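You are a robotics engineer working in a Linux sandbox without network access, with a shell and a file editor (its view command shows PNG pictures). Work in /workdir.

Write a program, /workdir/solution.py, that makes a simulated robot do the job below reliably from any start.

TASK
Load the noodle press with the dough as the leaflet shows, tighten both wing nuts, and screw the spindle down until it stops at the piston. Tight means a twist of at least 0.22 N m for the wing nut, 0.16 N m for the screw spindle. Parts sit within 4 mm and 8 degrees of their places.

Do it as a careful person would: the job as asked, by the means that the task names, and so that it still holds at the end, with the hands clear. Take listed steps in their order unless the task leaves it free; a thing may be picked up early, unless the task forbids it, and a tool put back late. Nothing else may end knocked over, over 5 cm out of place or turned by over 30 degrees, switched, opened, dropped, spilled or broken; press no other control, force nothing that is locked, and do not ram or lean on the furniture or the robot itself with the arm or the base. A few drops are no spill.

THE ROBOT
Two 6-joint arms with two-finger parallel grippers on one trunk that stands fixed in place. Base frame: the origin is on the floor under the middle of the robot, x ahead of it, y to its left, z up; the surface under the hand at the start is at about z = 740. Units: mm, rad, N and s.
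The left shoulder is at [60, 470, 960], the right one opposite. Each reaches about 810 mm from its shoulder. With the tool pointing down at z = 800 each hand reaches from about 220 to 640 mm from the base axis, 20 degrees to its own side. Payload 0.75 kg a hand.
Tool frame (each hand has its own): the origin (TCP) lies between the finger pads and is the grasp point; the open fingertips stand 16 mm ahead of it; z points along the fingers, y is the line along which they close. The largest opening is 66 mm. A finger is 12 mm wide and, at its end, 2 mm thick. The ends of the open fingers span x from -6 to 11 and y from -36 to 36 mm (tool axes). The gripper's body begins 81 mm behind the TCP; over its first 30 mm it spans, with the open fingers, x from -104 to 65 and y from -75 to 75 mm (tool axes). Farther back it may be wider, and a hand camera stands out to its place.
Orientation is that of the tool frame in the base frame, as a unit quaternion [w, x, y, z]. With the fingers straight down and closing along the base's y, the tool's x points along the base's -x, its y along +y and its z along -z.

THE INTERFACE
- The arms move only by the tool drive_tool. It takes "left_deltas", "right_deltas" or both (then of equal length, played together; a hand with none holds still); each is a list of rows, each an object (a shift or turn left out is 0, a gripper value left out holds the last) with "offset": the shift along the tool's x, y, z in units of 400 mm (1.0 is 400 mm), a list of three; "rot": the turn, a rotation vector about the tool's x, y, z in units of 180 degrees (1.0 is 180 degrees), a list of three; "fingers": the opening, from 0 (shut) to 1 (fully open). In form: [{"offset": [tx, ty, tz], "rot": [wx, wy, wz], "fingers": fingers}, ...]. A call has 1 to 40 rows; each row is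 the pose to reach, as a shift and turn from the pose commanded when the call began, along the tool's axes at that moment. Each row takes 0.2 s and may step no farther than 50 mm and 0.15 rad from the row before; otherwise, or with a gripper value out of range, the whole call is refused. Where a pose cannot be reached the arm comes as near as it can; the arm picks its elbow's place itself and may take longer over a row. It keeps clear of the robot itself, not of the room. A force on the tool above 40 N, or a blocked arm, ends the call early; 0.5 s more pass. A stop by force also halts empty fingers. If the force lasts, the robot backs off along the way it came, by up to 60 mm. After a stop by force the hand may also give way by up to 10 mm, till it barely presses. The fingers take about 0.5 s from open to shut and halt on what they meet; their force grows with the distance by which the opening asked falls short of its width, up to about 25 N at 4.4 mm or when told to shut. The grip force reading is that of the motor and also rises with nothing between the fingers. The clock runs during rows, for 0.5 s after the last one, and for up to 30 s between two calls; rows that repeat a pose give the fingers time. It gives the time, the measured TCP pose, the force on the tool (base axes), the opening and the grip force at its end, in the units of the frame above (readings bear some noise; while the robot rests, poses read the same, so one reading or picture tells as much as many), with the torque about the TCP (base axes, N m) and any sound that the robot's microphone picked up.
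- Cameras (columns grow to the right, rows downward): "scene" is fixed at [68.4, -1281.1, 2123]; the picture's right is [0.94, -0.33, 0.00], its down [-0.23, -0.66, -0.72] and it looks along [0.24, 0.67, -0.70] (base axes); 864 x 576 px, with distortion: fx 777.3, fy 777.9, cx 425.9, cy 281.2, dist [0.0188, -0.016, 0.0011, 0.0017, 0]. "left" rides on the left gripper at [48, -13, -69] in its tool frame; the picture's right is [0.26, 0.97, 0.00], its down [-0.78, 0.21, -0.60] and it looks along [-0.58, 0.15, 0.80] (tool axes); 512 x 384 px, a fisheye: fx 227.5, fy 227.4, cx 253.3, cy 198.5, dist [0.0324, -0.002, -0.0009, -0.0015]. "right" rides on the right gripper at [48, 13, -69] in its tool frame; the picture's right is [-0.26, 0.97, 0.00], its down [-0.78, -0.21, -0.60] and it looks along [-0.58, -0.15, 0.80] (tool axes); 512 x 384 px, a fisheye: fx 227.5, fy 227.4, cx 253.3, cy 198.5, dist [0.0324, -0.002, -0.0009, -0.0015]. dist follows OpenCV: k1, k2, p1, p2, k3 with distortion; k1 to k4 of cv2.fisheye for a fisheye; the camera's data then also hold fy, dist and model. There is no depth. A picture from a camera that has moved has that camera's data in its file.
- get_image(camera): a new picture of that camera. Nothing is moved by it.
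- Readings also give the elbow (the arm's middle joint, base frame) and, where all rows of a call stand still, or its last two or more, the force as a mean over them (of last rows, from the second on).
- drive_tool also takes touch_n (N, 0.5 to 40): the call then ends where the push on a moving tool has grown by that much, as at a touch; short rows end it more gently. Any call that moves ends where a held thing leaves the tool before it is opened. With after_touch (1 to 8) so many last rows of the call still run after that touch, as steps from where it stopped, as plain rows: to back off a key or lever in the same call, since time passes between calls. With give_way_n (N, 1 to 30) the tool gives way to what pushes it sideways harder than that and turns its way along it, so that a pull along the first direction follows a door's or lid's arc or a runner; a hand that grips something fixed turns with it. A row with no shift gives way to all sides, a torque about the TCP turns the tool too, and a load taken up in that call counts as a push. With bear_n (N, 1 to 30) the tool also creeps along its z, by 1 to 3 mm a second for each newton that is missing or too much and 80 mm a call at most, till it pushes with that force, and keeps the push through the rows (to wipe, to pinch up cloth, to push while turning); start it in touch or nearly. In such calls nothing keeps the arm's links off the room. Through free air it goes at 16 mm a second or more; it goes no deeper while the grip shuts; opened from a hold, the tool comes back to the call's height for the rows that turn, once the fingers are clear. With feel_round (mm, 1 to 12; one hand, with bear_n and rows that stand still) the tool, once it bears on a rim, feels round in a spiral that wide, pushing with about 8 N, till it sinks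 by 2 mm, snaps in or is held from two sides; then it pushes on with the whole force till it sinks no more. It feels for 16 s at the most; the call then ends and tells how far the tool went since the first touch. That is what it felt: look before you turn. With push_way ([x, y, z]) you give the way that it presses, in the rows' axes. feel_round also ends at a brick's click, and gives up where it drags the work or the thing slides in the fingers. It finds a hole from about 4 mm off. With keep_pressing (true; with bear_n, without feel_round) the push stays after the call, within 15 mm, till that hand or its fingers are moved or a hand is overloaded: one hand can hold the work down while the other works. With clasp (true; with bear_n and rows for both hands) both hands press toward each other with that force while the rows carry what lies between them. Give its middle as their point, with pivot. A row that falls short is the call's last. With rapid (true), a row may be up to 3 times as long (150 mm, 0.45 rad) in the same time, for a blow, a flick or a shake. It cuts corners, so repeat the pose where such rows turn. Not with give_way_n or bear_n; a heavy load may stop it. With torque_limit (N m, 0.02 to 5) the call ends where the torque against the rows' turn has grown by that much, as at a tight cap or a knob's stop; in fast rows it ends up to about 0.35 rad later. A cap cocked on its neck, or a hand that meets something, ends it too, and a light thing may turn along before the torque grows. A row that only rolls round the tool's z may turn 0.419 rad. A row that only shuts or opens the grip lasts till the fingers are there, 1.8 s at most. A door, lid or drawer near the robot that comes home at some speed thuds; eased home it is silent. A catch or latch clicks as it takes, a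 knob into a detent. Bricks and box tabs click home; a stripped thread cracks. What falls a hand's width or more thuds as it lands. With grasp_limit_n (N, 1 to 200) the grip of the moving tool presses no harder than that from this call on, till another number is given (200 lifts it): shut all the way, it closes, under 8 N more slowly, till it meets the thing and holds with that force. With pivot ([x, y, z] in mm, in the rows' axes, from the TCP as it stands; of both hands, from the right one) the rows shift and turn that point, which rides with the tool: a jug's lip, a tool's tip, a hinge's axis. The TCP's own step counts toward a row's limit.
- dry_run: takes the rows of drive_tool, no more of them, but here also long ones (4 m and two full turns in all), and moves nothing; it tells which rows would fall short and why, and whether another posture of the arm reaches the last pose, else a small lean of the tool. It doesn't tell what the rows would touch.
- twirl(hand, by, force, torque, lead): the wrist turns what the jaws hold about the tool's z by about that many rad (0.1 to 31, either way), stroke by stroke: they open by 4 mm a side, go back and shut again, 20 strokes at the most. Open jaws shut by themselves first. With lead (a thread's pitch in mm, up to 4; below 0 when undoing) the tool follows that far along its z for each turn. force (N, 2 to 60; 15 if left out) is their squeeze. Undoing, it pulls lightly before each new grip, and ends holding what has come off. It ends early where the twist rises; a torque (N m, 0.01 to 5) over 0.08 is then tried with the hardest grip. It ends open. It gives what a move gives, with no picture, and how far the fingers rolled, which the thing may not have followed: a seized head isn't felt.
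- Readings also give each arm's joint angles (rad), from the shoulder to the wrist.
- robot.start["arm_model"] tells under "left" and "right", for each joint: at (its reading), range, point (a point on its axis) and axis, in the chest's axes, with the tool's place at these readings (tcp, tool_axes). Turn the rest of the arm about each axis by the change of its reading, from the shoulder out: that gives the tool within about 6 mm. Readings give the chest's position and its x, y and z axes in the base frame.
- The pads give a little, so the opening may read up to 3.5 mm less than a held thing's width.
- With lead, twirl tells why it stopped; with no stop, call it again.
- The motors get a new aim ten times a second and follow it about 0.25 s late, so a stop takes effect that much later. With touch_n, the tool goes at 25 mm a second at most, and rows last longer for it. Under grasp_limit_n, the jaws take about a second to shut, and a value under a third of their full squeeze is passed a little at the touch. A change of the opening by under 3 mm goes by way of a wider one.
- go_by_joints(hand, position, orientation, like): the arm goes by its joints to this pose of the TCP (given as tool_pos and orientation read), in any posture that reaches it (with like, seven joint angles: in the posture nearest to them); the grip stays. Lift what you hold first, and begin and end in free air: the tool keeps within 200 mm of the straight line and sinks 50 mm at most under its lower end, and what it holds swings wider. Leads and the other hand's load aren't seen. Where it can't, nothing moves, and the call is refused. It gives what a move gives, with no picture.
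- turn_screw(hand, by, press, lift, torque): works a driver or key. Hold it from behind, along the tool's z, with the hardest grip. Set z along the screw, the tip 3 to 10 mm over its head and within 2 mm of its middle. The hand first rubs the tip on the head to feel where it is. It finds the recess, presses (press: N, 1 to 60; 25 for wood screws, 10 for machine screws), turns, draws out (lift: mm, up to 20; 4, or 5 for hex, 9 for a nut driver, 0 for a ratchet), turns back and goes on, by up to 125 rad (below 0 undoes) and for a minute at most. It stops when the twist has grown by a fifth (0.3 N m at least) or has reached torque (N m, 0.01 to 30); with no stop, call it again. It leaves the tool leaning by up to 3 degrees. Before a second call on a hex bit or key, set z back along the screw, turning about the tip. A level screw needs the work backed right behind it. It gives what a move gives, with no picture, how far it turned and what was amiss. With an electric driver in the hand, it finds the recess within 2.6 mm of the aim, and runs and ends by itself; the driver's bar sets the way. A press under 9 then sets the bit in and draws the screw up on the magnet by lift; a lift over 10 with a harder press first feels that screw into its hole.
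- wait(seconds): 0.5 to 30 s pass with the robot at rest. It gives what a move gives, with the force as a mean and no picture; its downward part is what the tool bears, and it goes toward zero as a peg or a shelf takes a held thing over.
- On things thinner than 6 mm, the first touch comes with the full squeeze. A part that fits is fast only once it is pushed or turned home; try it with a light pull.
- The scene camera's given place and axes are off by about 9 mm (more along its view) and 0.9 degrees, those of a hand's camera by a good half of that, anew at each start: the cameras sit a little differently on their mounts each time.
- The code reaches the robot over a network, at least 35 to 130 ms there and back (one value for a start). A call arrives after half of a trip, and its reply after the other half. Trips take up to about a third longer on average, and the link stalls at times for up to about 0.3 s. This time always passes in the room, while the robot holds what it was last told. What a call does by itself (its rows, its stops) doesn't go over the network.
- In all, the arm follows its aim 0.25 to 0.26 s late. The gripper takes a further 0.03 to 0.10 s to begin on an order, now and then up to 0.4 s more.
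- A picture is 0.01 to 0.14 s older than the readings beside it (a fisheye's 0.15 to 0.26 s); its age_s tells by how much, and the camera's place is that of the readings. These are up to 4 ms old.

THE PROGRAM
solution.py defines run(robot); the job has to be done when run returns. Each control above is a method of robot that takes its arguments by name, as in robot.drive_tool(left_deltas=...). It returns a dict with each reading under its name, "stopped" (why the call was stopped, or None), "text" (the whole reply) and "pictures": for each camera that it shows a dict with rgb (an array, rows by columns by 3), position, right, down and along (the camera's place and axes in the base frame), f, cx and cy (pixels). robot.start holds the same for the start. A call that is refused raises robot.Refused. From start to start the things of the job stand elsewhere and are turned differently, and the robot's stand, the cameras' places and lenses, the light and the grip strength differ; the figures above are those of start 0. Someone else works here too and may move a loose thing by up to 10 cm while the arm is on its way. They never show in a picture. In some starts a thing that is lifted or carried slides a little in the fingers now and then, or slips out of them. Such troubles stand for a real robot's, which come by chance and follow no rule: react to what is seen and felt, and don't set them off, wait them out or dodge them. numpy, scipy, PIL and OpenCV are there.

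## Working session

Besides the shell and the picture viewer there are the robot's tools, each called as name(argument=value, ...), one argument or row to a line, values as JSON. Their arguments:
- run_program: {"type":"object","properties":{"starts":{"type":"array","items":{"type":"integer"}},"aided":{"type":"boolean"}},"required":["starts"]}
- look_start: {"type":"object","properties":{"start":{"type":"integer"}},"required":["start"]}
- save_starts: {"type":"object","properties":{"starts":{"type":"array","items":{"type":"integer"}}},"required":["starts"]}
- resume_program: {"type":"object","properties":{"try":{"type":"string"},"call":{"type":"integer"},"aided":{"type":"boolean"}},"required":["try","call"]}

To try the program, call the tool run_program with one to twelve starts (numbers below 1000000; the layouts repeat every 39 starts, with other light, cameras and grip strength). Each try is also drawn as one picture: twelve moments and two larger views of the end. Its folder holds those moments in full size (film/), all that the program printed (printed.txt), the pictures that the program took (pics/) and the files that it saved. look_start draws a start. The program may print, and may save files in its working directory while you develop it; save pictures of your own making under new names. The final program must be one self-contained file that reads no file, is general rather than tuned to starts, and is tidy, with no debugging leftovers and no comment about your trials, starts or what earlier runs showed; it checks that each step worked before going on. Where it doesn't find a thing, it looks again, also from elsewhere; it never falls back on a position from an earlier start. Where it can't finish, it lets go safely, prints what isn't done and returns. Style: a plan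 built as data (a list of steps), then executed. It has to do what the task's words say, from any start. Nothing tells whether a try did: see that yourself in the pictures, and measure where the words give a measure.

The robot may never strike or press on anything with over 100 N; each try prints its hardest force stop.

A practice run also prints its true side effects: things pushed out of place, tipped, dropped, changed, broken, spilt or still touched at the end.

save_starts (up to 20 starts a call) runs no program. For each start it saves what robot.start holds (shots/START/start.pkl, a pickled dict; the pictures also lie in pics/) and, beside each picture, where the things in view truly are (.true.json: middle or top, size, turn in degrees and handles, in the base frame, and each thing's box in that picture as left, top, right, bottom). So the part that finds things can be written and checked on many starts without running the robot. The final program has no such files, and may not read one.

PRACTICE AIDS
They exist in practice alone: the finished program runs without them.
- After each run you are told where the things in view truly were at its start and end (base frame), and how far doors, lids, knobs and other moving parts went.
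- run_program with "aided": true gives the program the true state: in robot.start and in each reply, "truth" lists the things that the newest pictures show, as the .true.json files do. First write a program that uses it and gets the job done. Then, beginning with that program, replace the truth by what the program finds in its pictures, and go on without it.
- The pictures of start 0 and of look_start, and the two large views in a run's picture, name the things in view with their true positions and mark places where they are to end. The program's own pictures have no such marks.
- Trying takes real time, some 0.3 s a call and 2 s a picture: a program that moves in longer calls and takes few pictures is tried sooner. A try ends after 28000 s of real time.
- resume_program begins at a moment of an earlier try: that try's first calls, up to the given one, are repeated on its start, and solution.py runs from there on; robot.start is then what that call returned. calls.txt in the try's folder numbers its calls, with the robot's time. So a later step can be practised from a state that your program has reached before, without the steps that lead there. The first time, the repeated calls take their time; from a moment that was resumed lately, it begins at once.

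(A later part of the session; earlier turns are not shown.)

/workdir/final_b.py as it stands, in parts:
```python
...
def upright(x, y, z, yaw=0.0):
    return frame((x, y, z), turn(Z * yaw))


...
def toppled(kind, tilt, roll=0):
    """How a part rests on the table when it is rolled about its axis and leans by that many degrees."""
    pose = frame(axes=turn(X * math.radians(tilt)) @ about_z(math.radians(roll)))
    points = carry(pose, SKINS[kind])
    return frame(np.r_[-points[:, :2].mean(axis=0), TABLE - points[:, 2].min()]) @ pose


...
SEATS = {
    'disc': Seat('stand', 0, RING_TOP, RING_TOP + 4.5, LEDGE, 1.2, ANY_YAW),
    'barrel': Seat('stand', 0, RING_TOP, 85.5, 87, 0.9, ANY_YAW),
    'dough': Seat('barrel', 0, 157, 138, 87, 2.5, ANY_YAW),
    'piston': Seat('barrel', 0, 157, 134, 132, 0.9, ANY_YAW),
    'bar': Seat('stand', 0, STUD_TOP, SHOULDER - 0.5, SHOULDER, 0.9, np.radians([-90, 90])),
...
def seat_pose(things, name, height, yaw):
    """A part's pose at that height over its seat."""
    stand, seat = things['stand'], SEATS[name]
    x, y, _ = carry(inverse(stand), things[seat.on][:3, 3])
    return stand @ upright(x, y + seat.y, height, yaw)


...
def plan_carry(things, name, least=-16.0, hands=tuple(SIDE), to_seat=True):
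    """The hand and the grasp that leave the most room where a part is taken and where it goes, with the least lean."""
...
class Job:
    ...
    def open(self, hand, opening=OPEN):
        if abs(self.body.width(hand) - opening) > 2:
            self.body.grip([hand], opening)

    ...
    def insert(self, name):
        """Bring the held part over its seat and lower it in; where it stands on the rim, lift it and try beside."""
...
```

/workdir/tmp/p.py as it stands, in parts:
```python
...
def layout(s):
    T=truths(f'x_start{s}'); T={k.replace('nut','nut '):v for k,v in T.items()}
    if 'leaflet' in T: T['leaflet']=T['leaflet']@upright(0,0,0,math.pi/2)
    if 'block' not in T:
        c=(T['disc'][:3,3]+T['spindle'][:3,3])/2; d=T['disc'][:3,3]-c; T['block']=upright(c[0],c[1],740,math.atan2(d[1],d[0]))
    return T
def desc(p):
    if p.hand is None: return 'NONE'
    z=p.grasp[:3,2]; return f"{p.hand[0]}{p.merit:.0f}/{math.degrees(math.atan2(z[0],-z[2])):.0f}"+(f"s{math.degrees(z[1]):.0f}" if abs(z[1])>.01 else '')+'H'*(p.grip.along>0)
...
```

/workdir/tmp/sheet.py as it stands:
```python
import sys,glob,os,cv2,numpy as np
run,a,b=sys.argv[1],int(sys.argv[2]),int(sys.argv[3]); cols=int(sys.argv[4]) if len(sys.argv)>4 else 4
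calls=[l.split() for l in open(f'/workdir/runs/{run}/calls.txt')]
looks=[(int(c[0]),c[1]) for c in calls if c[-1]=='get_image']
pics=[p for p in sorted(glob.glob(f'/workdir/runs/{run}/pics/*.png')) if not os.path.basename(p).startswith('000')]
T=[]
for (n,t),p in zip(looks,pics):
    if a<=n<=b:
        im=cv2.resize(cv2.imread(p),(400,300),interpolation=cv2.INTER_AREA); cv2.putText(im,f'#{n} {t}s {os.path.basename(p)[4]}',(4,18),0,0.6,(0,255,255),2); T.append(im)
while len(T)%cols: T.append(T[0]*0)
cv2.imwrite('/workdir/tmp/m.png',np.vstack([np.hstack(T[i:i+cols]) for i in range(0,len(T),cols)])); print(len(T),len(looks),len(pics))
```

View /workdir/tmp/m1.png

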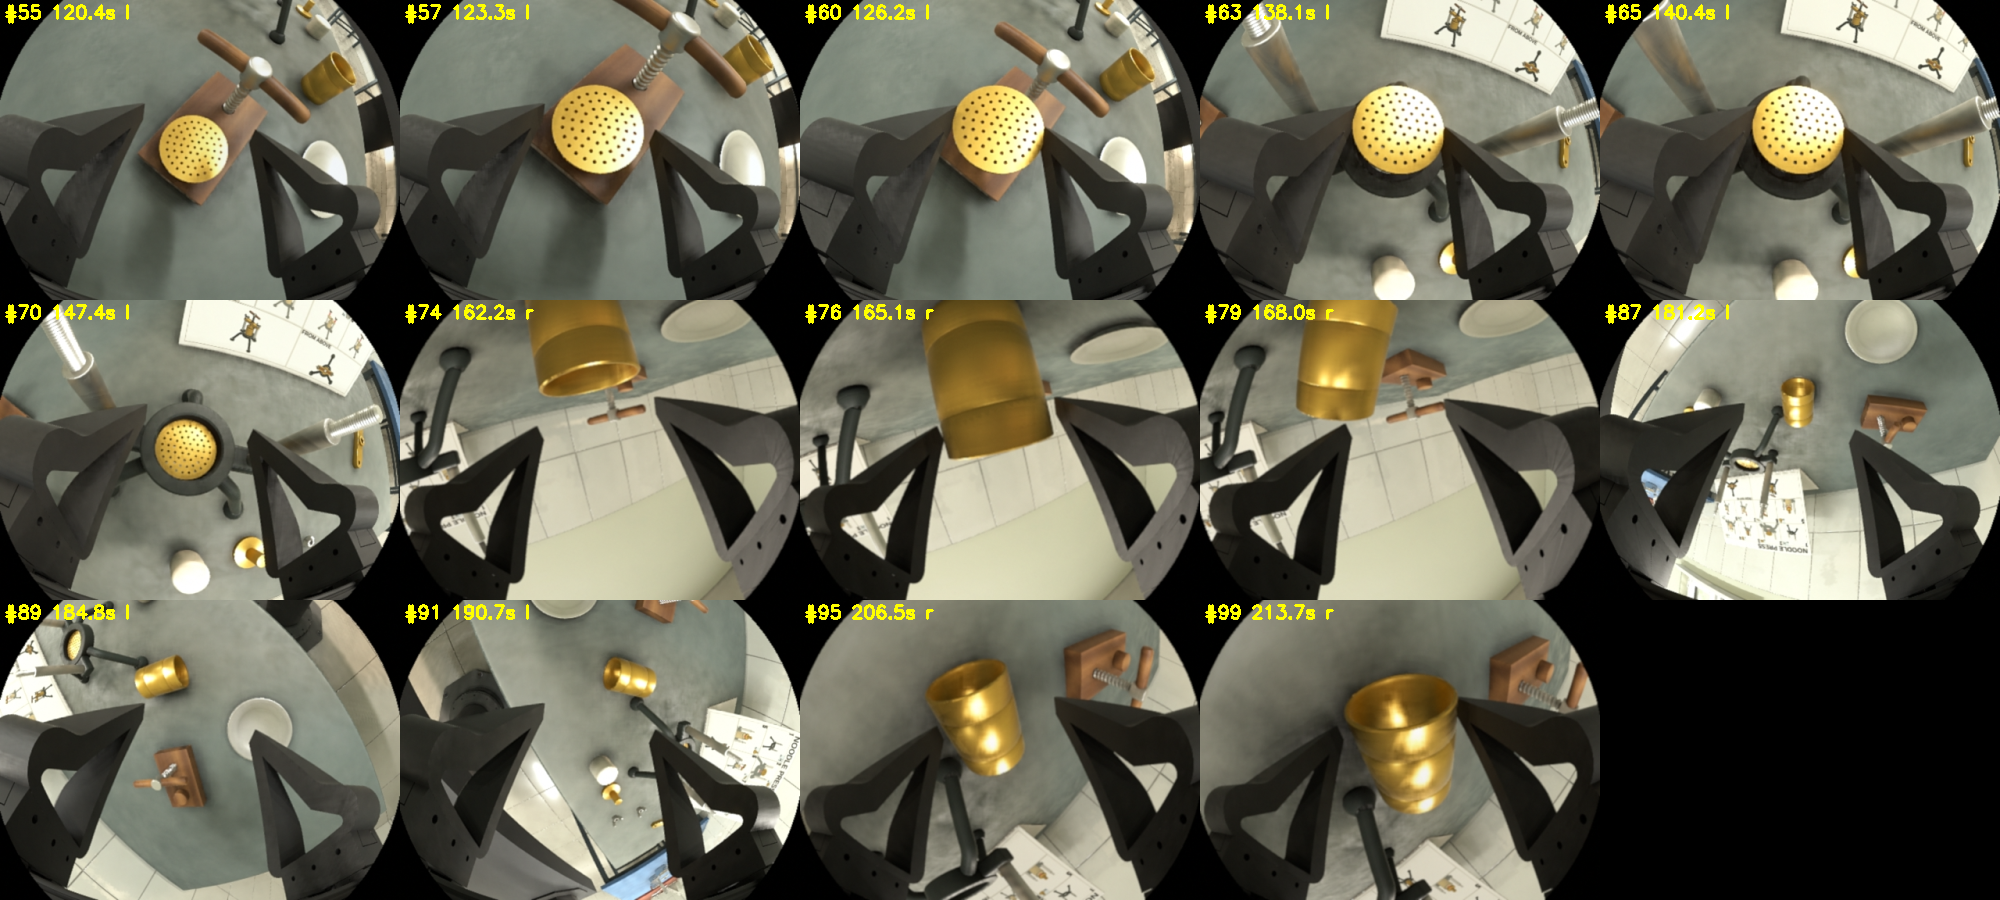

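View /workdir/tmp/m.png

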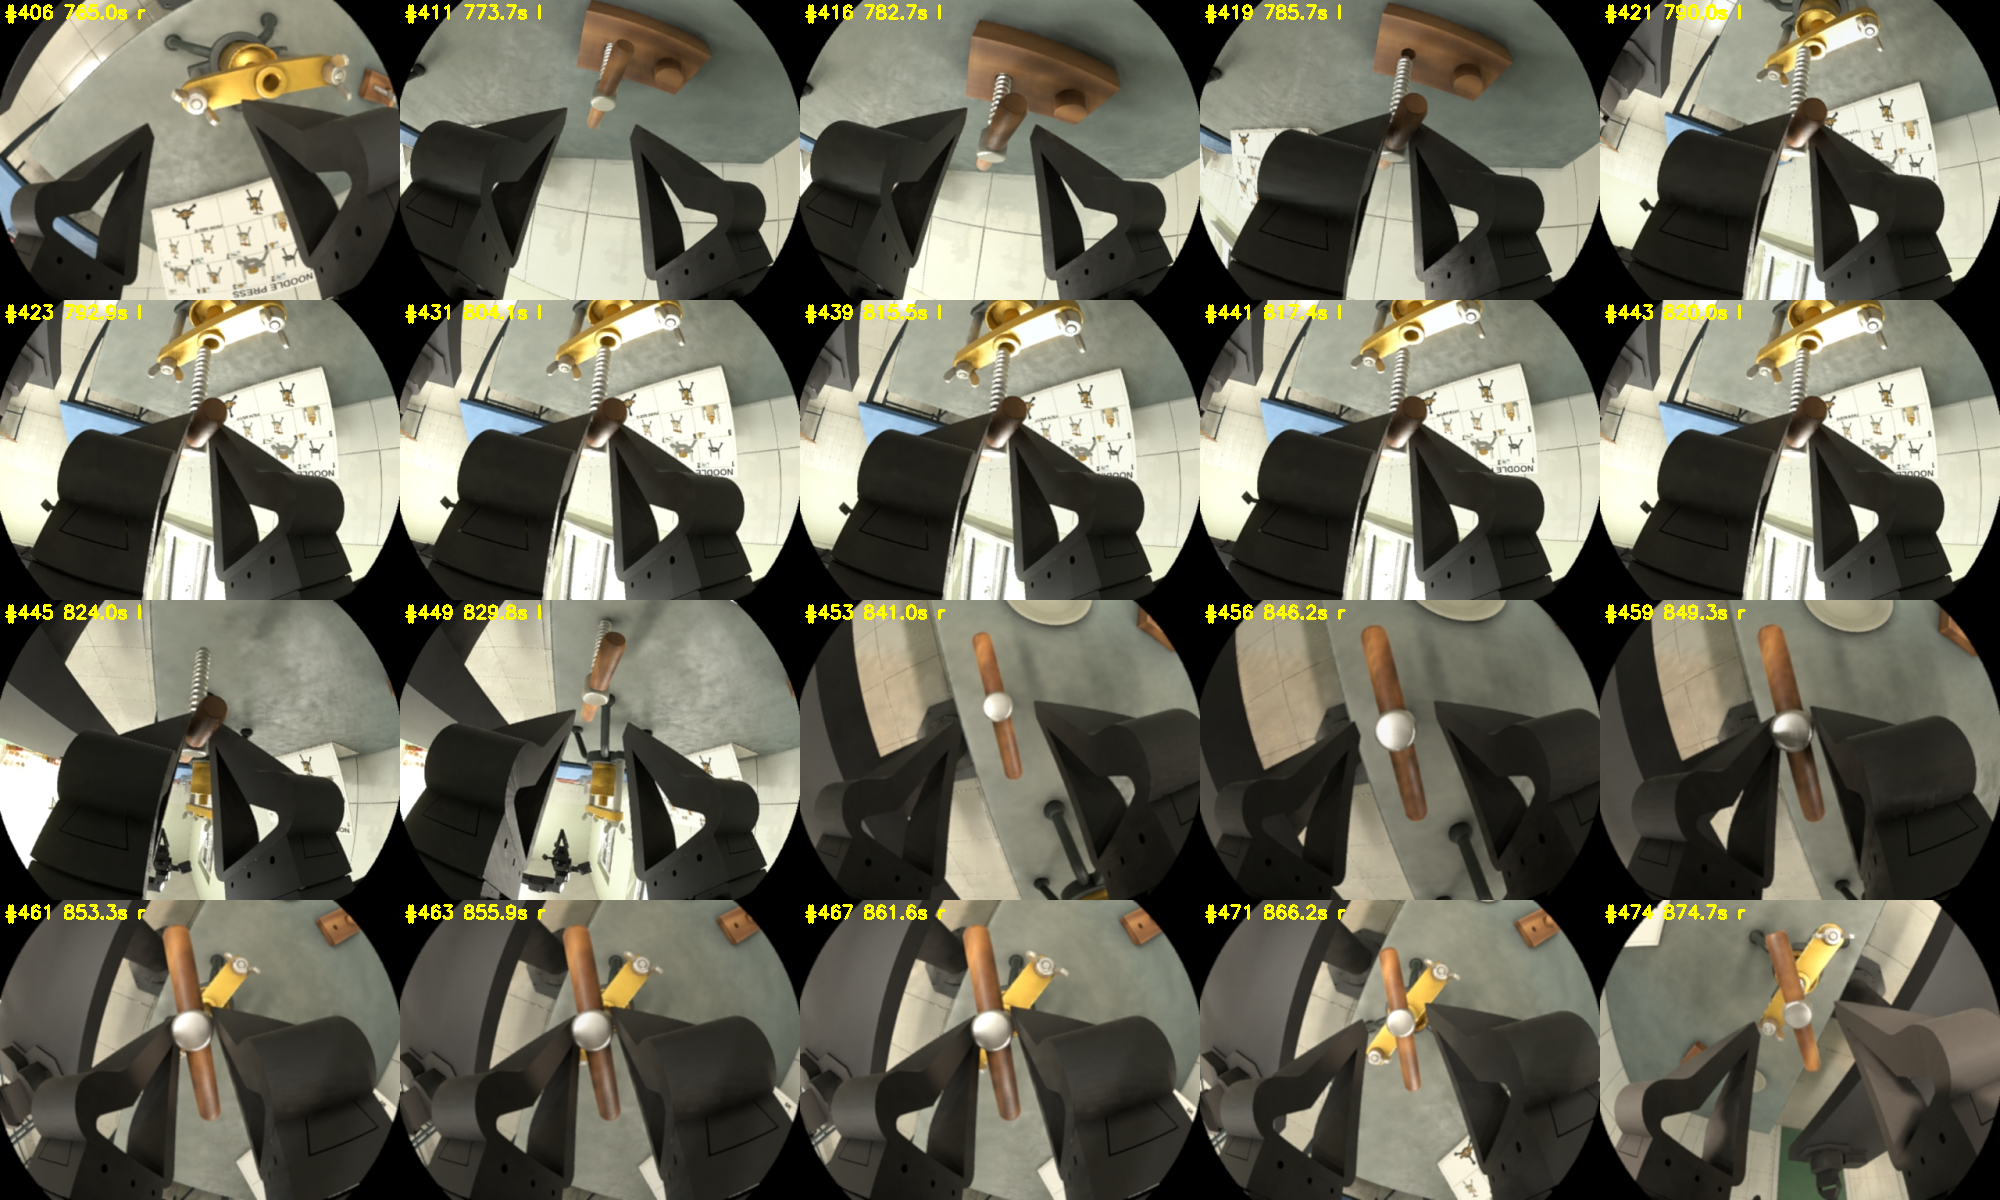

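run_program(
  starts=[224,225,226,227,228,229,230,231,232,233,234,235],
)

```text
start 224: the program ran to its end; ended at 1171 s after 593 calls; force stops 0; side effects: none; picture: runs/050_start224/film.png
truly, at the start (base frame, mm): noodle disc middle [605.0, 294.0, 782.0], turned 75.0 degrees; press barrel middle [362.0, 58.0, 775.0], turned -92.0 degrees; rice dough roll middle [450.0, 17.0, 762.0], turned 35.0 degrees; piston middle [497.0, -212.0, 762.0], turned -148.0 degrees; bridge bar middle [657.0, -239.0, 750.0], turned -90.0 degrees; wing nut middle [527.0, -137.0, 752.0], turned -24.0 degrees; wing nut middle [478.0, -347.0, 752.0], turned -65.0 degrees; screw spindle middle [589.0, 236.0, 786.0], turned -15.0 degrees; press stand middle [594.0, 20.0, 844.0], turned -90.0 degrees; steel saucer middle [470.0, 340.0, 745.0], turned 90.0 degrees; parts block middle [597.0, 265.0, 760.0], turned -105.0 degrees
truly, at the end (base frame, mm): press barrel middle [570.0, 16.0, 862.0], turned 46.0 degrees; piston middle [570.0, 16.0, 894.0], turned -75.0 degrees; bridge bar middle [569.0, 16.0, 931.0], turned -88.0 degrees; wing nut middle [567.0, 75.0, 947.0], turned -136.0 degrees; wing nut middle [572.0, -41.0, 947.0], turned -138.0 degrees; screw spindle middle [569.0, 16.0, 963.0], turned -44.0 degrees; steel saucer middle [470.0, 340.0, 745.0], turned 90.0 degrees; parts block middle [597.0, 265.0, 760.0], turned -105.0 degrees
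While trying to set the second wing nut on its stud: the nut 2 is not where it was.
The press is loaded, and the wing nuts and the spindle are tight.

start 225: the program ran to its end; ended at 972 s after 494 calls; force stops 0; side effects: none; picture: runs/050_start225/film.png
truly, at the start (base frame, mm): noodle disc middle [487.0, 322.0, 782.0], turned 107.0 degrees; press barrel middle [391.0, 271.0, 775.0], turned -12.0 degrees; rice dough roll middle [299.0, 497.0, 762.0], turned -12.0 degrees; piston middle [511.0, -113.0, 762.0], turned 56.0 degrees; bridge bar middle [530.0, -282.0, 750.0], turned 121.0 degrees; wing nut middle [369.0, -144.0, 752.0], turned -42.0 degrees; wing nut middle [385.0, -314.0, 752.0], turned 32.0 degrees; screw spindle middle [505.0, 264.0, 786.0], turned 17.0 degrees; press stand middle [494.0, 70.0, 844.0], turned -90.0 degrees; parts block middle [496.0, 293.0, 760.0], turned -73.0 degrees; steel saucer middle [370.0, 390.0, 745.0], turned 90.0 degrees
truly, at the end (base frame, mm): press barrel middle [468.0, 72.0, 862.0], turned -26.0 degrees; piston middle [468.0, 72.0, 894.0], turned 93.0 degrees; bridge bar middle [468.0, 73.0, 931.0], turned 92.0 degrees; wing nut middle [467.0, 131.0, 947.0], turned -95.0 degrees; wing nut middle [470.0, 15.0, 947.0], turned 38.0 degrees; screw spindle middle [468.0, 73.0, 963.0], turned 141.0 degrees; steel saucer middle [370.0, 390.0, 745.0], turned 90.0 degrees; parts block middle [496.0, 293.0, 760.0], turned -73.0 degrees; press stand middle [493.0, 73.0, 844.0], turned -88.0 degrees
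The press is loaded, and the wing nuts and the spindle are tight.

start 226: the program ran to its end; ended at 958 s after 517 calls; force stops 0; side effects: none; picture: runs/050_start226/film.png
truly, at the start (base frame, mm): noodle disc middle [637.0, 231.0, 782.0], turned 94.0 degrees; press barrel middle [542.0, 176.0, 775.0], turned -4.0 degrees; rice dough roll middle [486.0, 429.0, 762.0], turned -175.0 degrees; piston middle [305.0, -117.0, 762.0], turned 90.0 degrees; bridge bar middle [485.0, -289.0, 750.0], turned -66.0 degrees; wing nut middle [369.0, -190.0, 752.0], turned 24.0 degrees; wing nut middle [308.0, -344.0, 752.0], turned 105.0 degrees; screw spindle middle [642.0, 171.0, 786.0], turned 4.0 degrees; press stand middle [494.0, 20.0, 844.0], turned -90.0 degrees; steel saucer middle [370.0, 340.0, 745.0], turned 90.0 degrees; parts block middle [640.0, 201.0, 760.0], turned -86.0 degrees
truly, at the end (base frame, mm): press barrel middle [466.0, 21.0, 862.0], turned -12.0 degrees; piston middle [466.0, 21.0, 894.0], turned 103.0 degrees; bridge bar middle [466.0, 20.0, 931.0], turned -88.0 degrees; wing nut middle [464.0, 78.0, 947.0], turned 72.0 degrees; wing nut middle [469.0, -38.0, 947.0], turned 36.0 degrees; screw spindle middle [466.0, 20.0, 963.0], turned -61.0 degrees; steel saucer middle [370.0, 340.0, 745.0], turned 90.0 degrees; leaflet middle [702.0, -348.0, 873.0], turned -89.0 degrees
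The press is loaded, and the wing nuts and the spindle are tight.

start 227: the program ran to its end; ended at 1193 s after 615 calls; force stops 0; side effects: none; picture: runs/050_start227/film.png
truly, at the start (base frame, mm): noodle disc middle [644.0, 332.0, 782.0], turned 60.0 degrees; press barrel middle [322.0, 331.0, 775.0], turned -21.0 degrees; rice dough roll middle [457.0, 269.0, 762.0], turned -10.0 degrees; piston middle [398.0, -13.0, 762.0], turned 92.0 degrees; bridge bar middle [507.0, -153.0, 750.0], turned 124.0 degrees; wing nut middle [350.0, -146.0, 752.0], turned -142.0 degrees; wing nut middle [337.0, -227.0, 752.0], turned 100.0 degrees; screw spindle middle [615.0, 280.0, 786.0], turned -30.0 degrees; press stand middle [544.0, 120.0, 844.0], turned -90.0 degrees
truly, at the end (base frame, mm): press barrel middle [516.0, 117.0, 862.0], turned -30.0 degrees; piston middle [516.0, 117.0, 894.0], turned 113.0 degrees; bridge bar middle [517.0, 118.0, 931.0], turned -87.0 degrees; wing nut middle [514.0, 175.0, 947.0], turned 97.0 degrees; wing nut middle [520.0, 60.0, 947.0], turned -136.0 degrees; screw spindle middle [517.0, 118.0, 963.0], turned -107.0 degrees; steel saucer middle [420.0, 440.0, 745.0], turned 90.0 degrees; press stand middle [541.0, 119.0, 844.0], turned -87.0 degrees; parts block middle [627.0, 306.0, 760.0], turned -121.0 degrees
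While trying to lay the disc in the ring: stopped in row 4 (left hand): the held thing left the tool; the commanded pose is now the measured one.
While trying to stand the barrel on the disc: the barrel is not to be made out in the fingers.
While trying to stand the barrel on the disc: stopped in row 1 (left hand): the held thing left the tool; the commanded pose is now the measured one.
The press is loaded, and the wing nuts and the spindle are tight.

start 228: the program ran to its end; ended at 1019 s after 382 calls; force stops 0; side effects: none; picture: runs/050_start228/film.png
truly, at the start (base frame, mm): noodle disc middle [632.0, 303.0, 782.0], turned 117.0 degrees; press barrel middle [472.0, 229.0, 775.0], turned 8.0 degrees; rice dough roll middle [399.0, 104.0, 762.0], turned -114.0 degrees; piston middle [363.0, -62.0, 762.0], turned 122.0 degrees; bridge bar middle [600.0, -175.0, 750.0], turned -49.0 degrees; wing nut middle [332.0, -219.0, 752.0], turned 23.0 degrees; wing nut middle [416.0, -305.0, 752.0], turned -116.0 degrees; screw spindle middle [660.0, 249.0, 786.0], turned 27.0 degrees; press stand middle [544.0, 20.0, 844.0], turned -90.0 degrees; steel saucer middle [420.0, 340.0, 745.0], turned 90.0 degrees
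truly, at the end (base frame, mm): press barrel middle [423.0, -115.0, 862.0], turned 9.0 degrees; piston middle [422.0, -114.0, 894.0], turned -177.0 degrees; bridge bar middle [421.0, -116.0, 931.0], turned 116.0 degrees; wing nut middle [326.0, -202.0, 754.0], turned -32.0 degrees; wing nut middle [416.0, -305.0, 752.0], turned -116.0 degrees; screw spindle middle [660.0, 249.0, 786.0], turned 27.0 degrees; steel saucer middle [420.0, 340.0, 745.0], turned 90.0 degrees; press stand middle [444.0, -105.0, 844.0], turned -64.0 degrees; parts block middle [646.0, 276.0, 760.0], turned -63.0 degrees
While trying to slide the press within reach for screwing: the press is not yet within reach.
While trying to set the first wing nut on its stud: the nut 1 is not to be made out in the fingers.
While trying to set the first wing nut on its stud: the nut 1 is not where it was.
While trying to set the first wing nut on its stud: the nut 1 lies where no hand can take hold of it.
While trying to set the first wing nut on its stud: the nut 1 lies where no hand can take hold of it.
While trying to set the first wing nut on its stud: the nut 1 lies where no hand can take hold of it.
While trying to set the first wing nut on its stud: the nut 1 lies where no hand can take hold of it.
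While trying to set the first wing nut on its stud: the nut 1 lies where no hand can take hold of it.
Not done: set the first wing nut on its stud; tighten the first wing nut; set the second wing nut on its stud; tighten the second wing nut; set the spindle into the bar; screw the spindle down to the piston; slide the press back to its place; take the hands clear.

start 229: the program ran to its end; ended at 1010 s after 520 calls; force stops 0; side effects: none; picture: runs/050_start229/film.png
truly, at the start (base frame, mm): noodle disc middle [610.0, 343.0, 782.0], turned 96.0 degrees; press barrel middle [432.0, 7.0, 775.0], turned 81.0 degrees; rice dough roll middle [414.0, 121.0, 762.0], turned 3.0 degrees; piston middle [427.0, -148.0, 762.0], turned -167.0 degrees; bridge bar middle [624.0, -190.0, 750.0], turned -121.0 degrees; wing nut middle [497.0, -193.0, 752.0], turned -14.0 degrees; wing nut middle [485.0, -355.0, 752.0], turned 140.0 degrees; screw spindle middle [617.0, 284.0, 786.0], turned 6.0 degrees; press stand middle [594.0, 70.0, 844.0], turned -90.0 degrees; steel saucer middle [470.0, 390.0, 745.0], turned 90.0 degrees; parts block middle [614.0, 314.0, 760.0], turned -84.0 degrees
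truly, at the end (base frame, mm): press barrel middle [568.0, 63.0, 862.0], turned 87.0 degrees; piston middle [568.0, 62.0, 894.0], turned -122.0 degrees; bridge bar middle [567.0, 63.0, 931.0], turned -88.0 degrees; wing nut middle [569.0, 5.0, 947.0], turned 99.0 degrees; wing nut middle [565.0, 121.0, 947.0], turned 15.0 degrees; screw spindle middle [567.0, 63.0, 963.0], turned -33.0 degrees; steel saucer middle [470.0, 390.0, 745.0], turned 90.0 degrees; parts block middle [614.0, 314.0, 760.0], turned -84.0 degrees
The press is loaded, and the wing nuts and the spindle are tight.

start 230: the program ran to its end; ended at 1014 s after 523 calls; force stops 0; side effects: none; picture: runs/050_start230/film.png
truly, at the start (base frame, mm): noodle disc middle [648.0, 314.0, 782.0], turned 119.0 degrees; press barrel middle [415.0, -7.0, 775.0], turned -67.0 degrees; rice dough roll middle [397.0, 212.0, 762.0], turned -165.0 degrees; piston middle [459.0, -99.0, 762.0], turned -13.0 degrees; bridge bar middle [446.0, -324.0, 750.0], turned -3.0 degrees; wing nut middle [490.0, -216.0, 752.0], turned -82.0 degrees; wing nut middle [564.0, -348.0, 752.0], turned 109.0 degrees; screw spindle middle [677.0, 261.0, 786.0], turned 29.0 degrees; press stand middle [594.0, 20.0, 844.0], turned -90.0 degrees; steel saucer middle [470.0, 340.0, 745.0], turned 90.0 degrees
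truly, at the end (base frame, mm): press barrel middle [573.0, 20.0, 862.0], turned -34.0 degrees; piston middle [573.0, 21.0, 894.0], turned 24.0 degrees; bridge bar middle [571.0, 21.0, 931.0], turned 92.0 degrees; wing nut middle [574.0, -38.0, 947.0], turned 102.0 degrees; wing nut middle [570.0, 78.0, 947.0], turned 35.0 degrees; screw spindle middle [571.0, 21.0, 963.0], turned -50.0 degrees; steel saucer middle [470.0, 340.0, 745.0], turned 90.0 degrees; parts block middle [662.0, 288.0, 760.0], turned -61.0 degrees
The press is loaded, and the wing nuts and the spindle are tight.

start 231: the program ran to its end; ended at 989 s after 524 calls; force stops 0; side effects: none; picture: runs/050_start231/film.png
truly, at the start (base frame, mm): noodle disc middle [523.0, 251.0, 782.0], turned 91.0 degrees; press barrel middle [347.0, -52.0, 775.0], turned -53.0 degrees; rice dough roll middle [484.0, 385.0, 762.0], turned -49.0 degrees; piston middle [296.0, -188.0, 762.0], turned 164.0 degrees; bridge bar middle [462.0, -277.0, 750.0], turned 22.0 degrees; wing nut middle [434.0, -127.0, 752.0], turned 59.0 degrees; wing nut middle [348.0, -329.0, 752.0], turned -110.0 degrees; screw spindle middle [525.0, 191.0, 786.0], turned 1.0 degrees; press stand middle [494.0, 20.0, 844.0], turned -90.0 degrees; steel saucer middle [370.0, 340.0, 745.0], turned 90.0 degrees; parts block middle [524.0, 221.0, 760.0], turned -89.0 degrees
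truly, at the end (base frame, mm): press barrel middle [466.0, 20.0, 862.0], turned -41.0 degrees; piston middle [466.0, 20.0, 894.0], turned 116.0 degrees; bridge bar middle [466.0, 19.0, 931.0], turned 92.0 degrees; wing nut middle [465.0, 78.0, 947.0], turned 160.0 degrees; wing nut middle [469.0, -38.0, 947.0], turned -137.0 degrees; screw spindle middle [466.0, 19.0, 963.0], turned -38.0 degrees; steel saucer middle [370.0, 340.0, 745.0], turned 90.0 degrees; parts block middle [523.0, 222.0, 760.0], turned -90.0 degrees; leaflet middle [685.0, -344.0, 873.0], turned -92.0 degrees
The press is loaded, and the wing nuts and the spindle are tight.

start 232: the program ran to its end; ended at 963 s after 510 calls; force stops 0; side effects: none; picture: runs/050_start232/film.png
truly, at the start (base frame, mm): noodle disc middle [576.0, 388.0, 782.0], turned 68.0 degrees; press barrel middle [347.0, 239.0, 775.0], turned 145.0 degrees; rice dough roll middle [359.0, 47.0, 762.0], turned -112.0 degrees; piston middle [339.0, -118.0, 762.0], turned -88.0 degrees; bridge bar middle [581.0, -198.0, 750.0], turned 61.0 degrees; wing nut middle [328.0, -43.0, 752.0], turned -6.0 degrees; wing nut middle [363.0, -272.0, 752.0], turned -128.0 degrees; screw spindle middle [553.0, 332.0, 786.0], turned -22.0 degrees; press stand middle [494.0, 70.0, 844.0], turned -90.0 degrees; steel saucer middle [370.0, 390.0, 745.0], turned 90.0 degrees; parts block middle [565.0, 360.0, 760.0], turned -112.0 degrees
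truly, at the end (base frame, mm): press barrel middle [468.0, 71.0, 862.0], turned 130.0 degrees; piston middle [468.0, 72.0, 894.0], turned -8.0 degrees; bridge bar middle [468.0, 72.0, 931.0], turned 91.0 degrees; wing nut middle [469.0, 13.0, 947.0], turned -138.0 degrees; wing nut middle [467.0, 129.0, 947.0], turned -110.0 degrees; screw spindle middle [468.0, 72.0, 963.0], turned -69.0 degrees; parts block middle [564.0, 360.0, 760.0], turned -113.0 degrees; press stand middle [493.0, 72.0, 844.0], turned -89.0 degrees
The press is loaded, and the wing nuts and the spindle are tight.

start 233: the program ran to its end; ended at 957 s after 488 calls; force stops 0; side effects: none; picture: runs/050_start233/film.png
truly, at the start (base frame, mm): noodle disc middle [648.0, 213.0, 782.0], turned 85.0 degrees; press barrel middle [324.0, 71.0, 775.0], turned 119.0 degrees; rice dough roll middle [510.0, 371.0, 762.0], turned -33.0 degrees; piston middle [377.0, -212.0, 762.0], turned -156.0 degrees; bridge bar middle [500.0, -208.0, 750.0], turned -152.0 degrees; wing nut middle [342.0, -360.0, 752.0], turned 157.0 degrees; wing nut middle [596.0, -357.0, 752.0], turned -76.0 degrees; screw spindle middle [642.0, 154.0, 786.0], turned -5.0 degrees; press stand middle [544.0, -30.0, 844.0], turned -90.0 degrees; steel saucer middle [420.0, 290.0, 745.0], turned 90.0 degrees
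truly, at the end (base frame, mm): press barrel middle [518.0, -30.0, 862.0], turned 100.0 degrees; piston middle [518.0, -31.0, 894.0], turned -84.0 degrees; bridge bar middle [519.0, -30.0, 931.0], turned 92.0 degrees; wing nut middle [517.0, 28.0, 947.0], turned 103.0 degrees; wing nut middle [520.0, -88.0, 947.0], turned -137.0 degrees; screw spindle middle [519.0, -30.0, 963.0], turned -73.0 degrees; steel saucer middle [420.0, 290.0, 745.0], turned 90.0 degrees
The press is loaded, and the wing nuts and the spindle are tight.

start 234: the program ran to its end; ended at 974 s after 515 calls; force stops 0; side effects: none; picture: runs/050_start234/film.png
truly, at the start (base frame, mm): noodle disc middle [627.0, 275.0, 782.0], turned 66.0 degrees; press barrel middle [388.0, 220.0, 775.0], turned 83.0 degrees; rice dough roll middle [346.0, 27.0, 762.0], turned 26.0 degrees; piston middle [423.0, -141.0, 762.0], turned -70.0 degrees; bridge bar middle [435.0, -387.0, 750.0], turned 45.0 degrees; wing nut middle [460.0, -259.0, 752.0], turned 53.0 degrees; wing nut middle [620.0, -210.0, 752.0], turned 143.0 degrees; screw spindle middle [603.0, 220.0, 786.0], turned -24.0 degrees; press stand middle [544.0, 20.0, 844.0], turned -90.0 degrees; steel saucer middle [420.0, 340.0, 745.0], turned 90.0 degrees
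truly, at the end (base frame, mm): press barrel middle [522.0, 16.0, 862.0], turned 75.0 degrees; piston middle [522.0, 15.0, 894.0], turned -13.0 degrees; bridge bar middle [521.0, 16.0, 931.0], turned 92.0 degrees; wing nut middle [520.0, 75.0, 947.0], turned 15.0 degrees; wing nut middle [523.0, -41.0, 947.0], turned 74.0 degrees; screw spindle middle [521.0, 16.0, 963.0], turned -73.0 degrees; steel saucer middle [420.0, 340.0, 745.0], turned 90.0 degrees; parts block middle [615.0, 247.0, 760.0], turned -113.0 degrees
The press is loaded, and the wing nuts and the spindle are tight.

start 235: the program ran to its end; ended at 1131 s after 556 calls; force stops 0; side effects: none; picture: runs/050_start235/film.png
truly, at the start (base frame, mm): noodle disc middle [487.0, 247.0, 782.0], turned 130.0 degrees; press barrel middle [327.0, 129.0, 775.0], turned 129.0 degrees; rice dough roll middle [341.0, 29.0, 762.0], turned -78.0 degrees; piston middle [392.0, -277.0, 762.0], turned -158.0 degrees; bridge bar middle [508.0, -220.0, 750.0], turned 95.0 degrees; wing nut middle [389.0, -364.0, 752.0], turned -179.0 degrees; wing nut middle [539.0, -337.0, 752.0], turned 48.0 degrees; screw spindle middle [525.0, 201.0, 786.0], turned 40.0 degrees; press stand middle [494.0, 20.0, 844.0], turned -90.0 degrees; parts block middle [506.0, 224.0, 760.0], turned -50.0 degrees; steel saucer middle [370.0, 340.0, 745.0], turned 90.0 degrees
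truly, at the end (base frame, mm): press barrel middle [468.0, 20.0, 862.0], turned 137.0 degrees; piston middle [467.0, 20.0, 894.0], turned -170.0 degrees; bridge bar middle [469.0, 21.0, 931.0], turned 92.0 degrees; wing nut middle [466.0, 78.0, 947.0], turned 70.0 degrees; wing nut middle [470.0, -38.0, 947.0], turned 44.0 degrees; screw spindle middle [469.0, 21.0, 963.0], turned -35.0 degrees; parts block middle [505.0, 225.0, 760.0], turned -50.0 degrees
While trying to lay the bridge bar on the posts: the bar is not to be made out in the fingers.
While trying to lay the bridge bar on the posts: the bar is not where it was.
While trying to lay the bridge bar on the posts: stopped in row 5 (right hand): the held thing left the tool; the commanded pose is now the measured one.
The press is loaded, and the wing nuts and the spindle are tight.
```

```bash
cd /workdir && grep go_by runs/050_start228/calls.txt | awk '{printf "%s ",$1}'; python3 tmp/sheet.py 050_start228 108 215 6; python3 tmp/p.py 33
```

```text
5 7 36 148 148
33 l4/-49(46,32) l6/-21(14,55) l8/-35(10,6) l8/-35(13,16) [bar r2/0s-6 [ 340. -400.]] | 2 -80,-140,14 | r12/0(14,2) r10/7(14,3) r12/0(31,1) l7/-56(16,1)  t 4 2 1
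```

View /workdir/tmp/m.png

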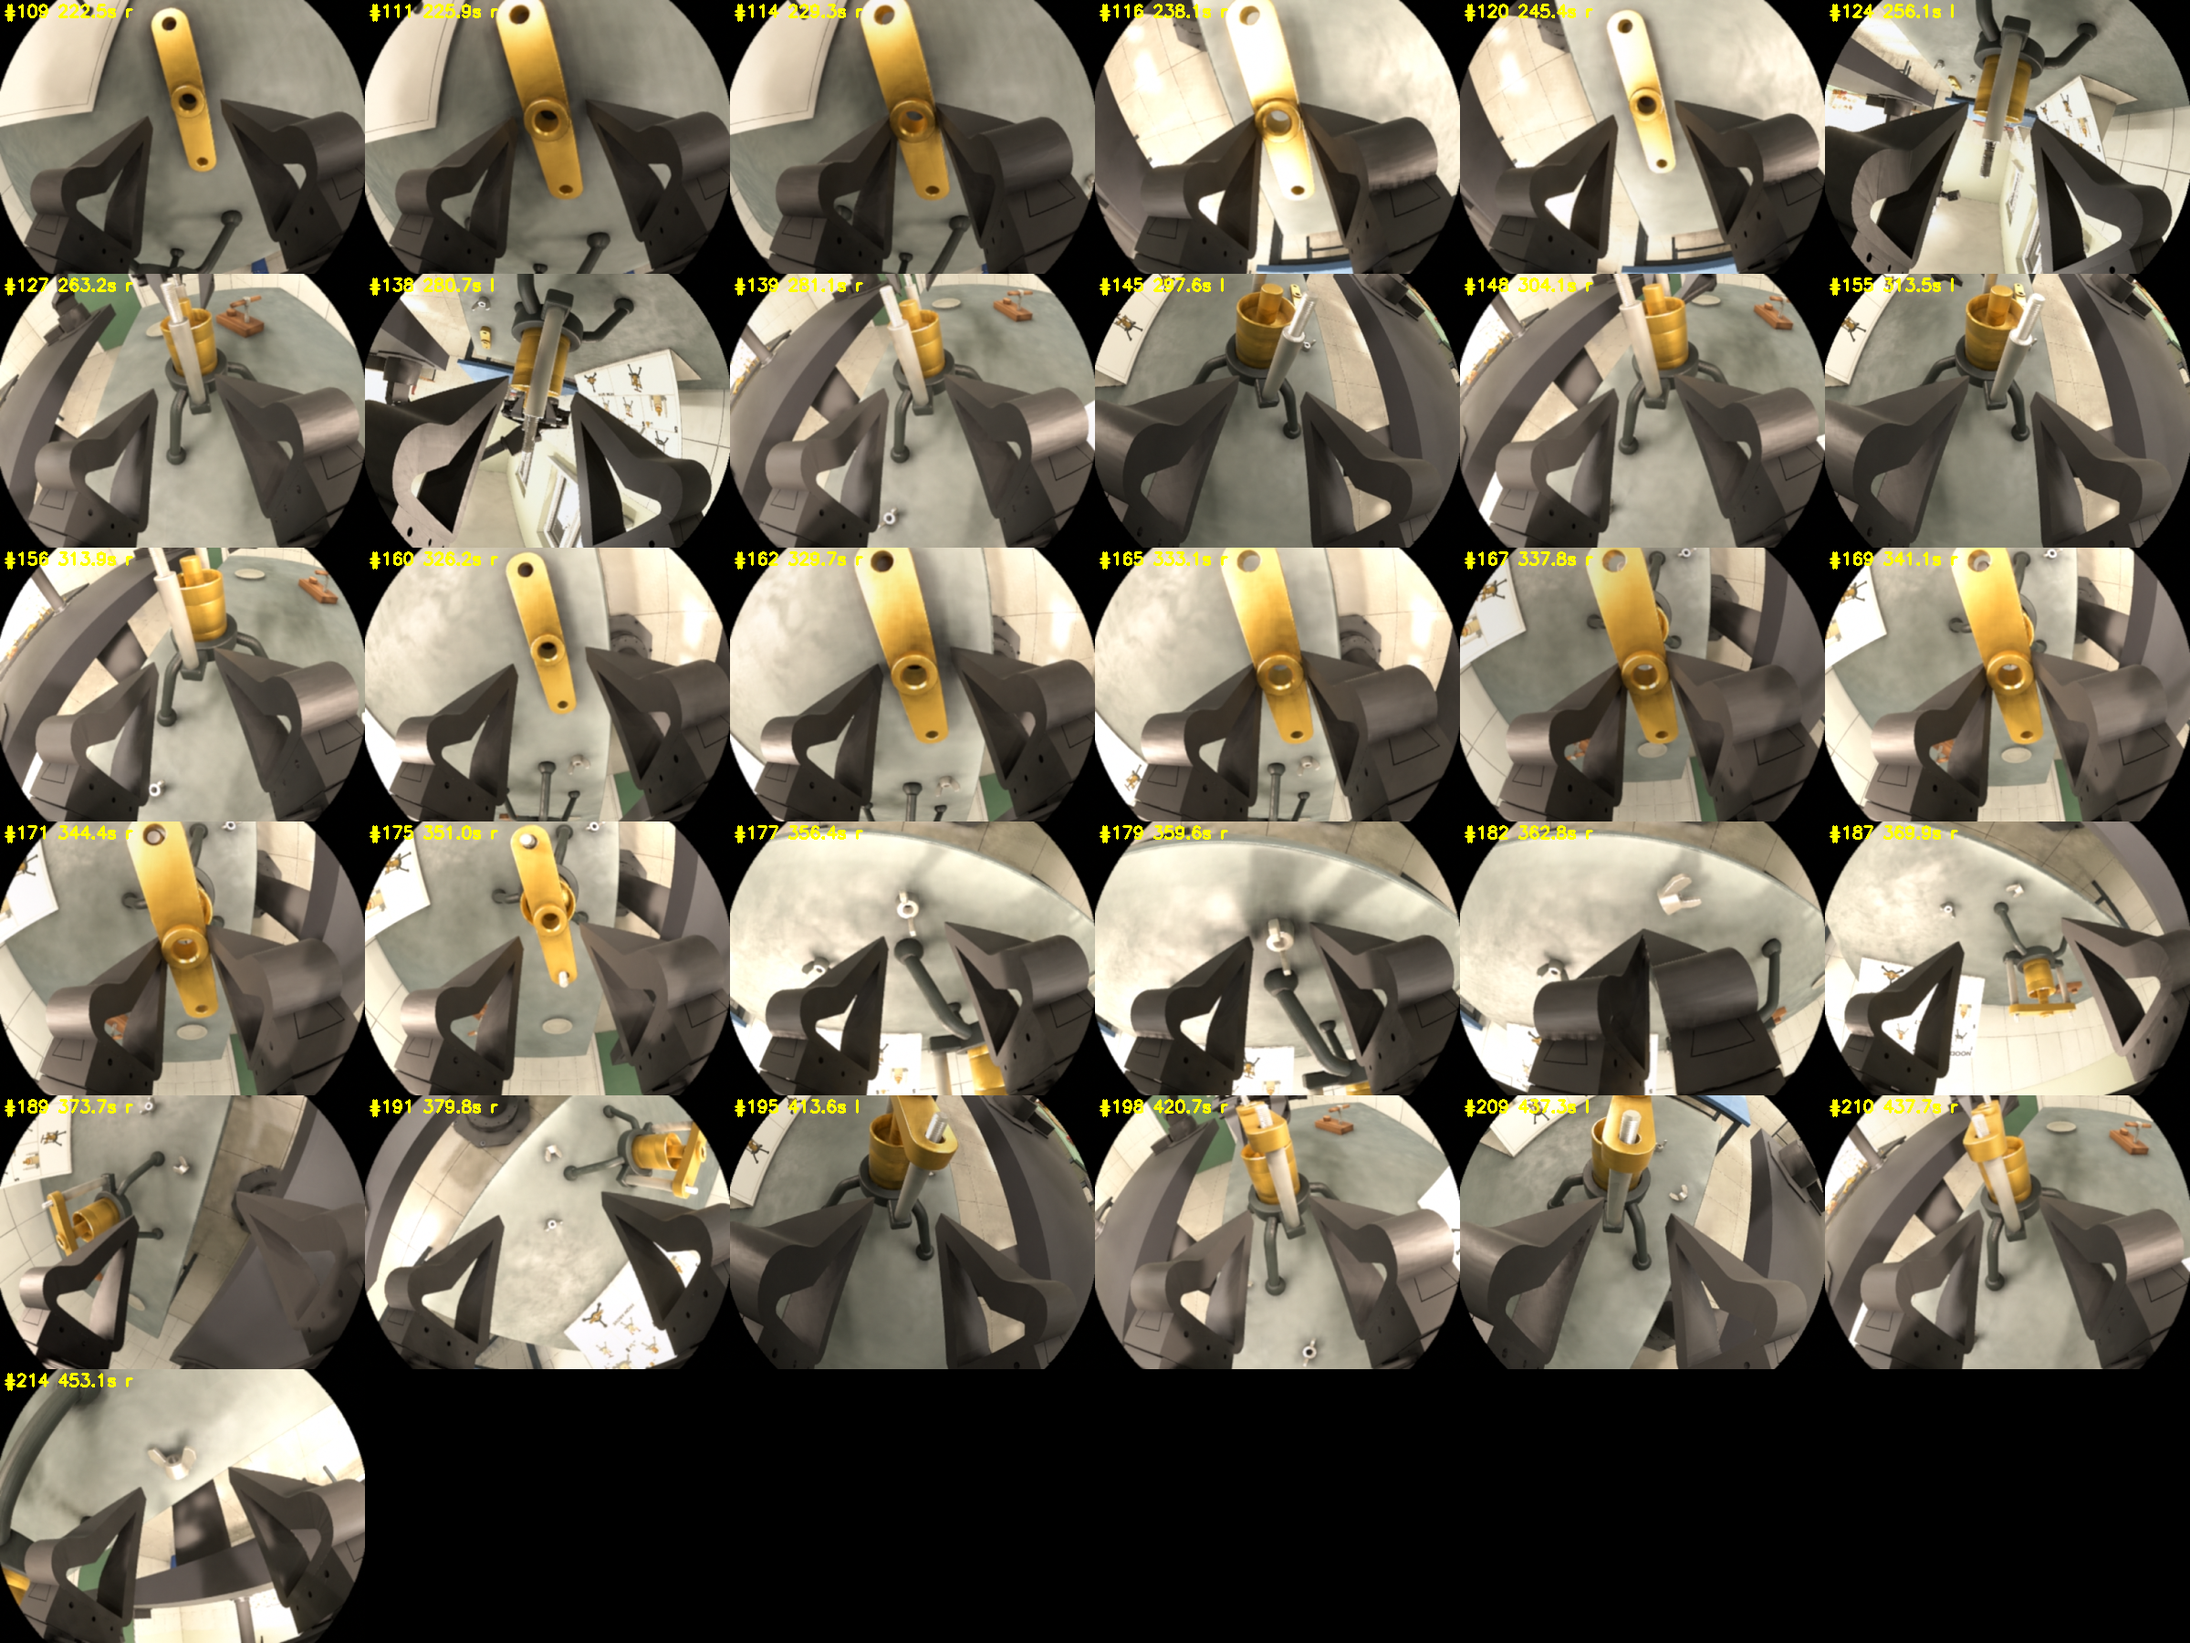

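```bash
cd /workdir && python3 tmp/sheet.py 050_start228 212 224 4; python3 - <<'EOF'
import cv2,glob,os,numpy as np
run='050_start228'
calls=[l.split() for l in open(f'/workdir/runs/{run}/calls.txt')]
looks=[int(c[0]) for c in calls if c[-1]=='get_image']
pics=[p for p in sorted(glob.glob(f'/workdir/runs/{run}/pics/*.png')) if not os.path.basename(p).startswith('000')]
m=cv2.imread('tmp/m.png'); im=cv2.imread(pics[looks.index(214)])[60:260,130:390]; im2=cv2.imread(pics[looks.index(182)])[20:220,180:440]
z=np.hstack([cv2.resize(i,(800,615),interpolation=cv2.INTER_CUBIC) for i in (im2,im)])
cv2.imwrite('tmp/m.png',np.vstack([m,z]))
EOF
cat > tmp/n1.py <<'EOF'
import sys; sys.path.insert(0,'/workdir'); sys.path.insert(0,'/workdir/tmp')
from p import *
T=layout(33); R_=['disc','barrel','dough','piston','bar']
for st in (upright(423,-115,740,math.radians(26)),upright(452,-125,740,math.radians(14))):
  T['stand']=st
  for n in R_: T[n]=seat_pose(T,n,SEATS[n].rest,math.pi/2)
  T['nut 2']=upright(416,-305,740,math.radians(-116))
  o=[]
  for yaw in range(0,360,15):
    T['nut 1']=upright(326,-202,0,math.radians(yaw))@toppled('nut',90)
    o.append(f"{yaw}:{desc(plan_carry(T,'nut 1',to_seat=False))}|{desc(plan_carry({'nut 1':T['nut 1']},'nut 1',to_seat=False))}")
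  print(' '.join(o))
EOF
python3 tmp/n1.py
```

```text
4 148 148
0:r-3/0s43|r-3/0s43 15:r-1/-0s-38|r-1/-0s-38 30:r-5/6s-38|r-1/-0s-38 45:r-10/6s-38|r-1/-0s-38 60:r-14/-0s-54|r-1/-0s-38 75:r-14/-0s-56|r-1/-0s-38 90:r-14/-0s-56|r-3/0s43 105:NONE|r-3/0s43 120:NONE|r-3/0s43 135:NONE|r-3/0s43 150:NONE|r-3/0s43 165:r-16/0s56|r-3/0s43 180:r-14/-0s-56|r-3/0s43 195:r-10/-12s-38|r-1/-0s-38 210:r-5/0s43|r-5/0s43 225:r-12/-0s-43|r-12/-0s-43 240:r-13/-0s-48|r-13/-0s-48 255:r-13/-0s-48|r-13/-0s-48 270:r-13/-0s-48|r-13/-0s-48 285:r-13/-0s-48|r-13/-0s-48 300:r-14/-0s-56|r-14/-0s-56 315:r-14/-0s-56|r-14/-0s-56 330:r-5/0s43|r-5/0s43 345:r-3/0s43|r-3/0s43
0:r-3/0s43|r-3/0s43 15:r-1/-0s-38|r-1/-0s-38 30:r-1/-0s-38|r-1/-0s-38 45:r-6/6s-38|r-1/-0s-38 60:r-13/-0s-48|r-1/-0s-38 75:r-13/-0s-51|r-1/-0s-38 90:r-14/-0s-54|r-3/0s43 105:NONE|r-3/0s43 120:NONE|r-3/0s43 135:NONE|r-3/0s43 150:r-16/0s56|r-3/0s43 165:r-13/-18s-38|r-3/0s43 180:r-5/-6s-38|r-3/0s43 195:r-1/-0s-38|r-1/-0s-38 210:r-5/0s43|r-5/0s43 225:r-12/-0s-43|r-12/-0s-43 240:r-13/-0s-48|r-13/-0s-48 255:r-13/-0s-48|r-13/-0s-48 270:r-13/-0s-48|r-13/-0s-48 285:r-13/-0s-48|r-13/-0s-48 300:r-14/-0s-56|r-14/-0s-56 315:r-14/-0s-56|r-14/-0s-56 330:r-5/0s43|r-5/0s43 345:r-3/0s43|r-3/0s43
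```

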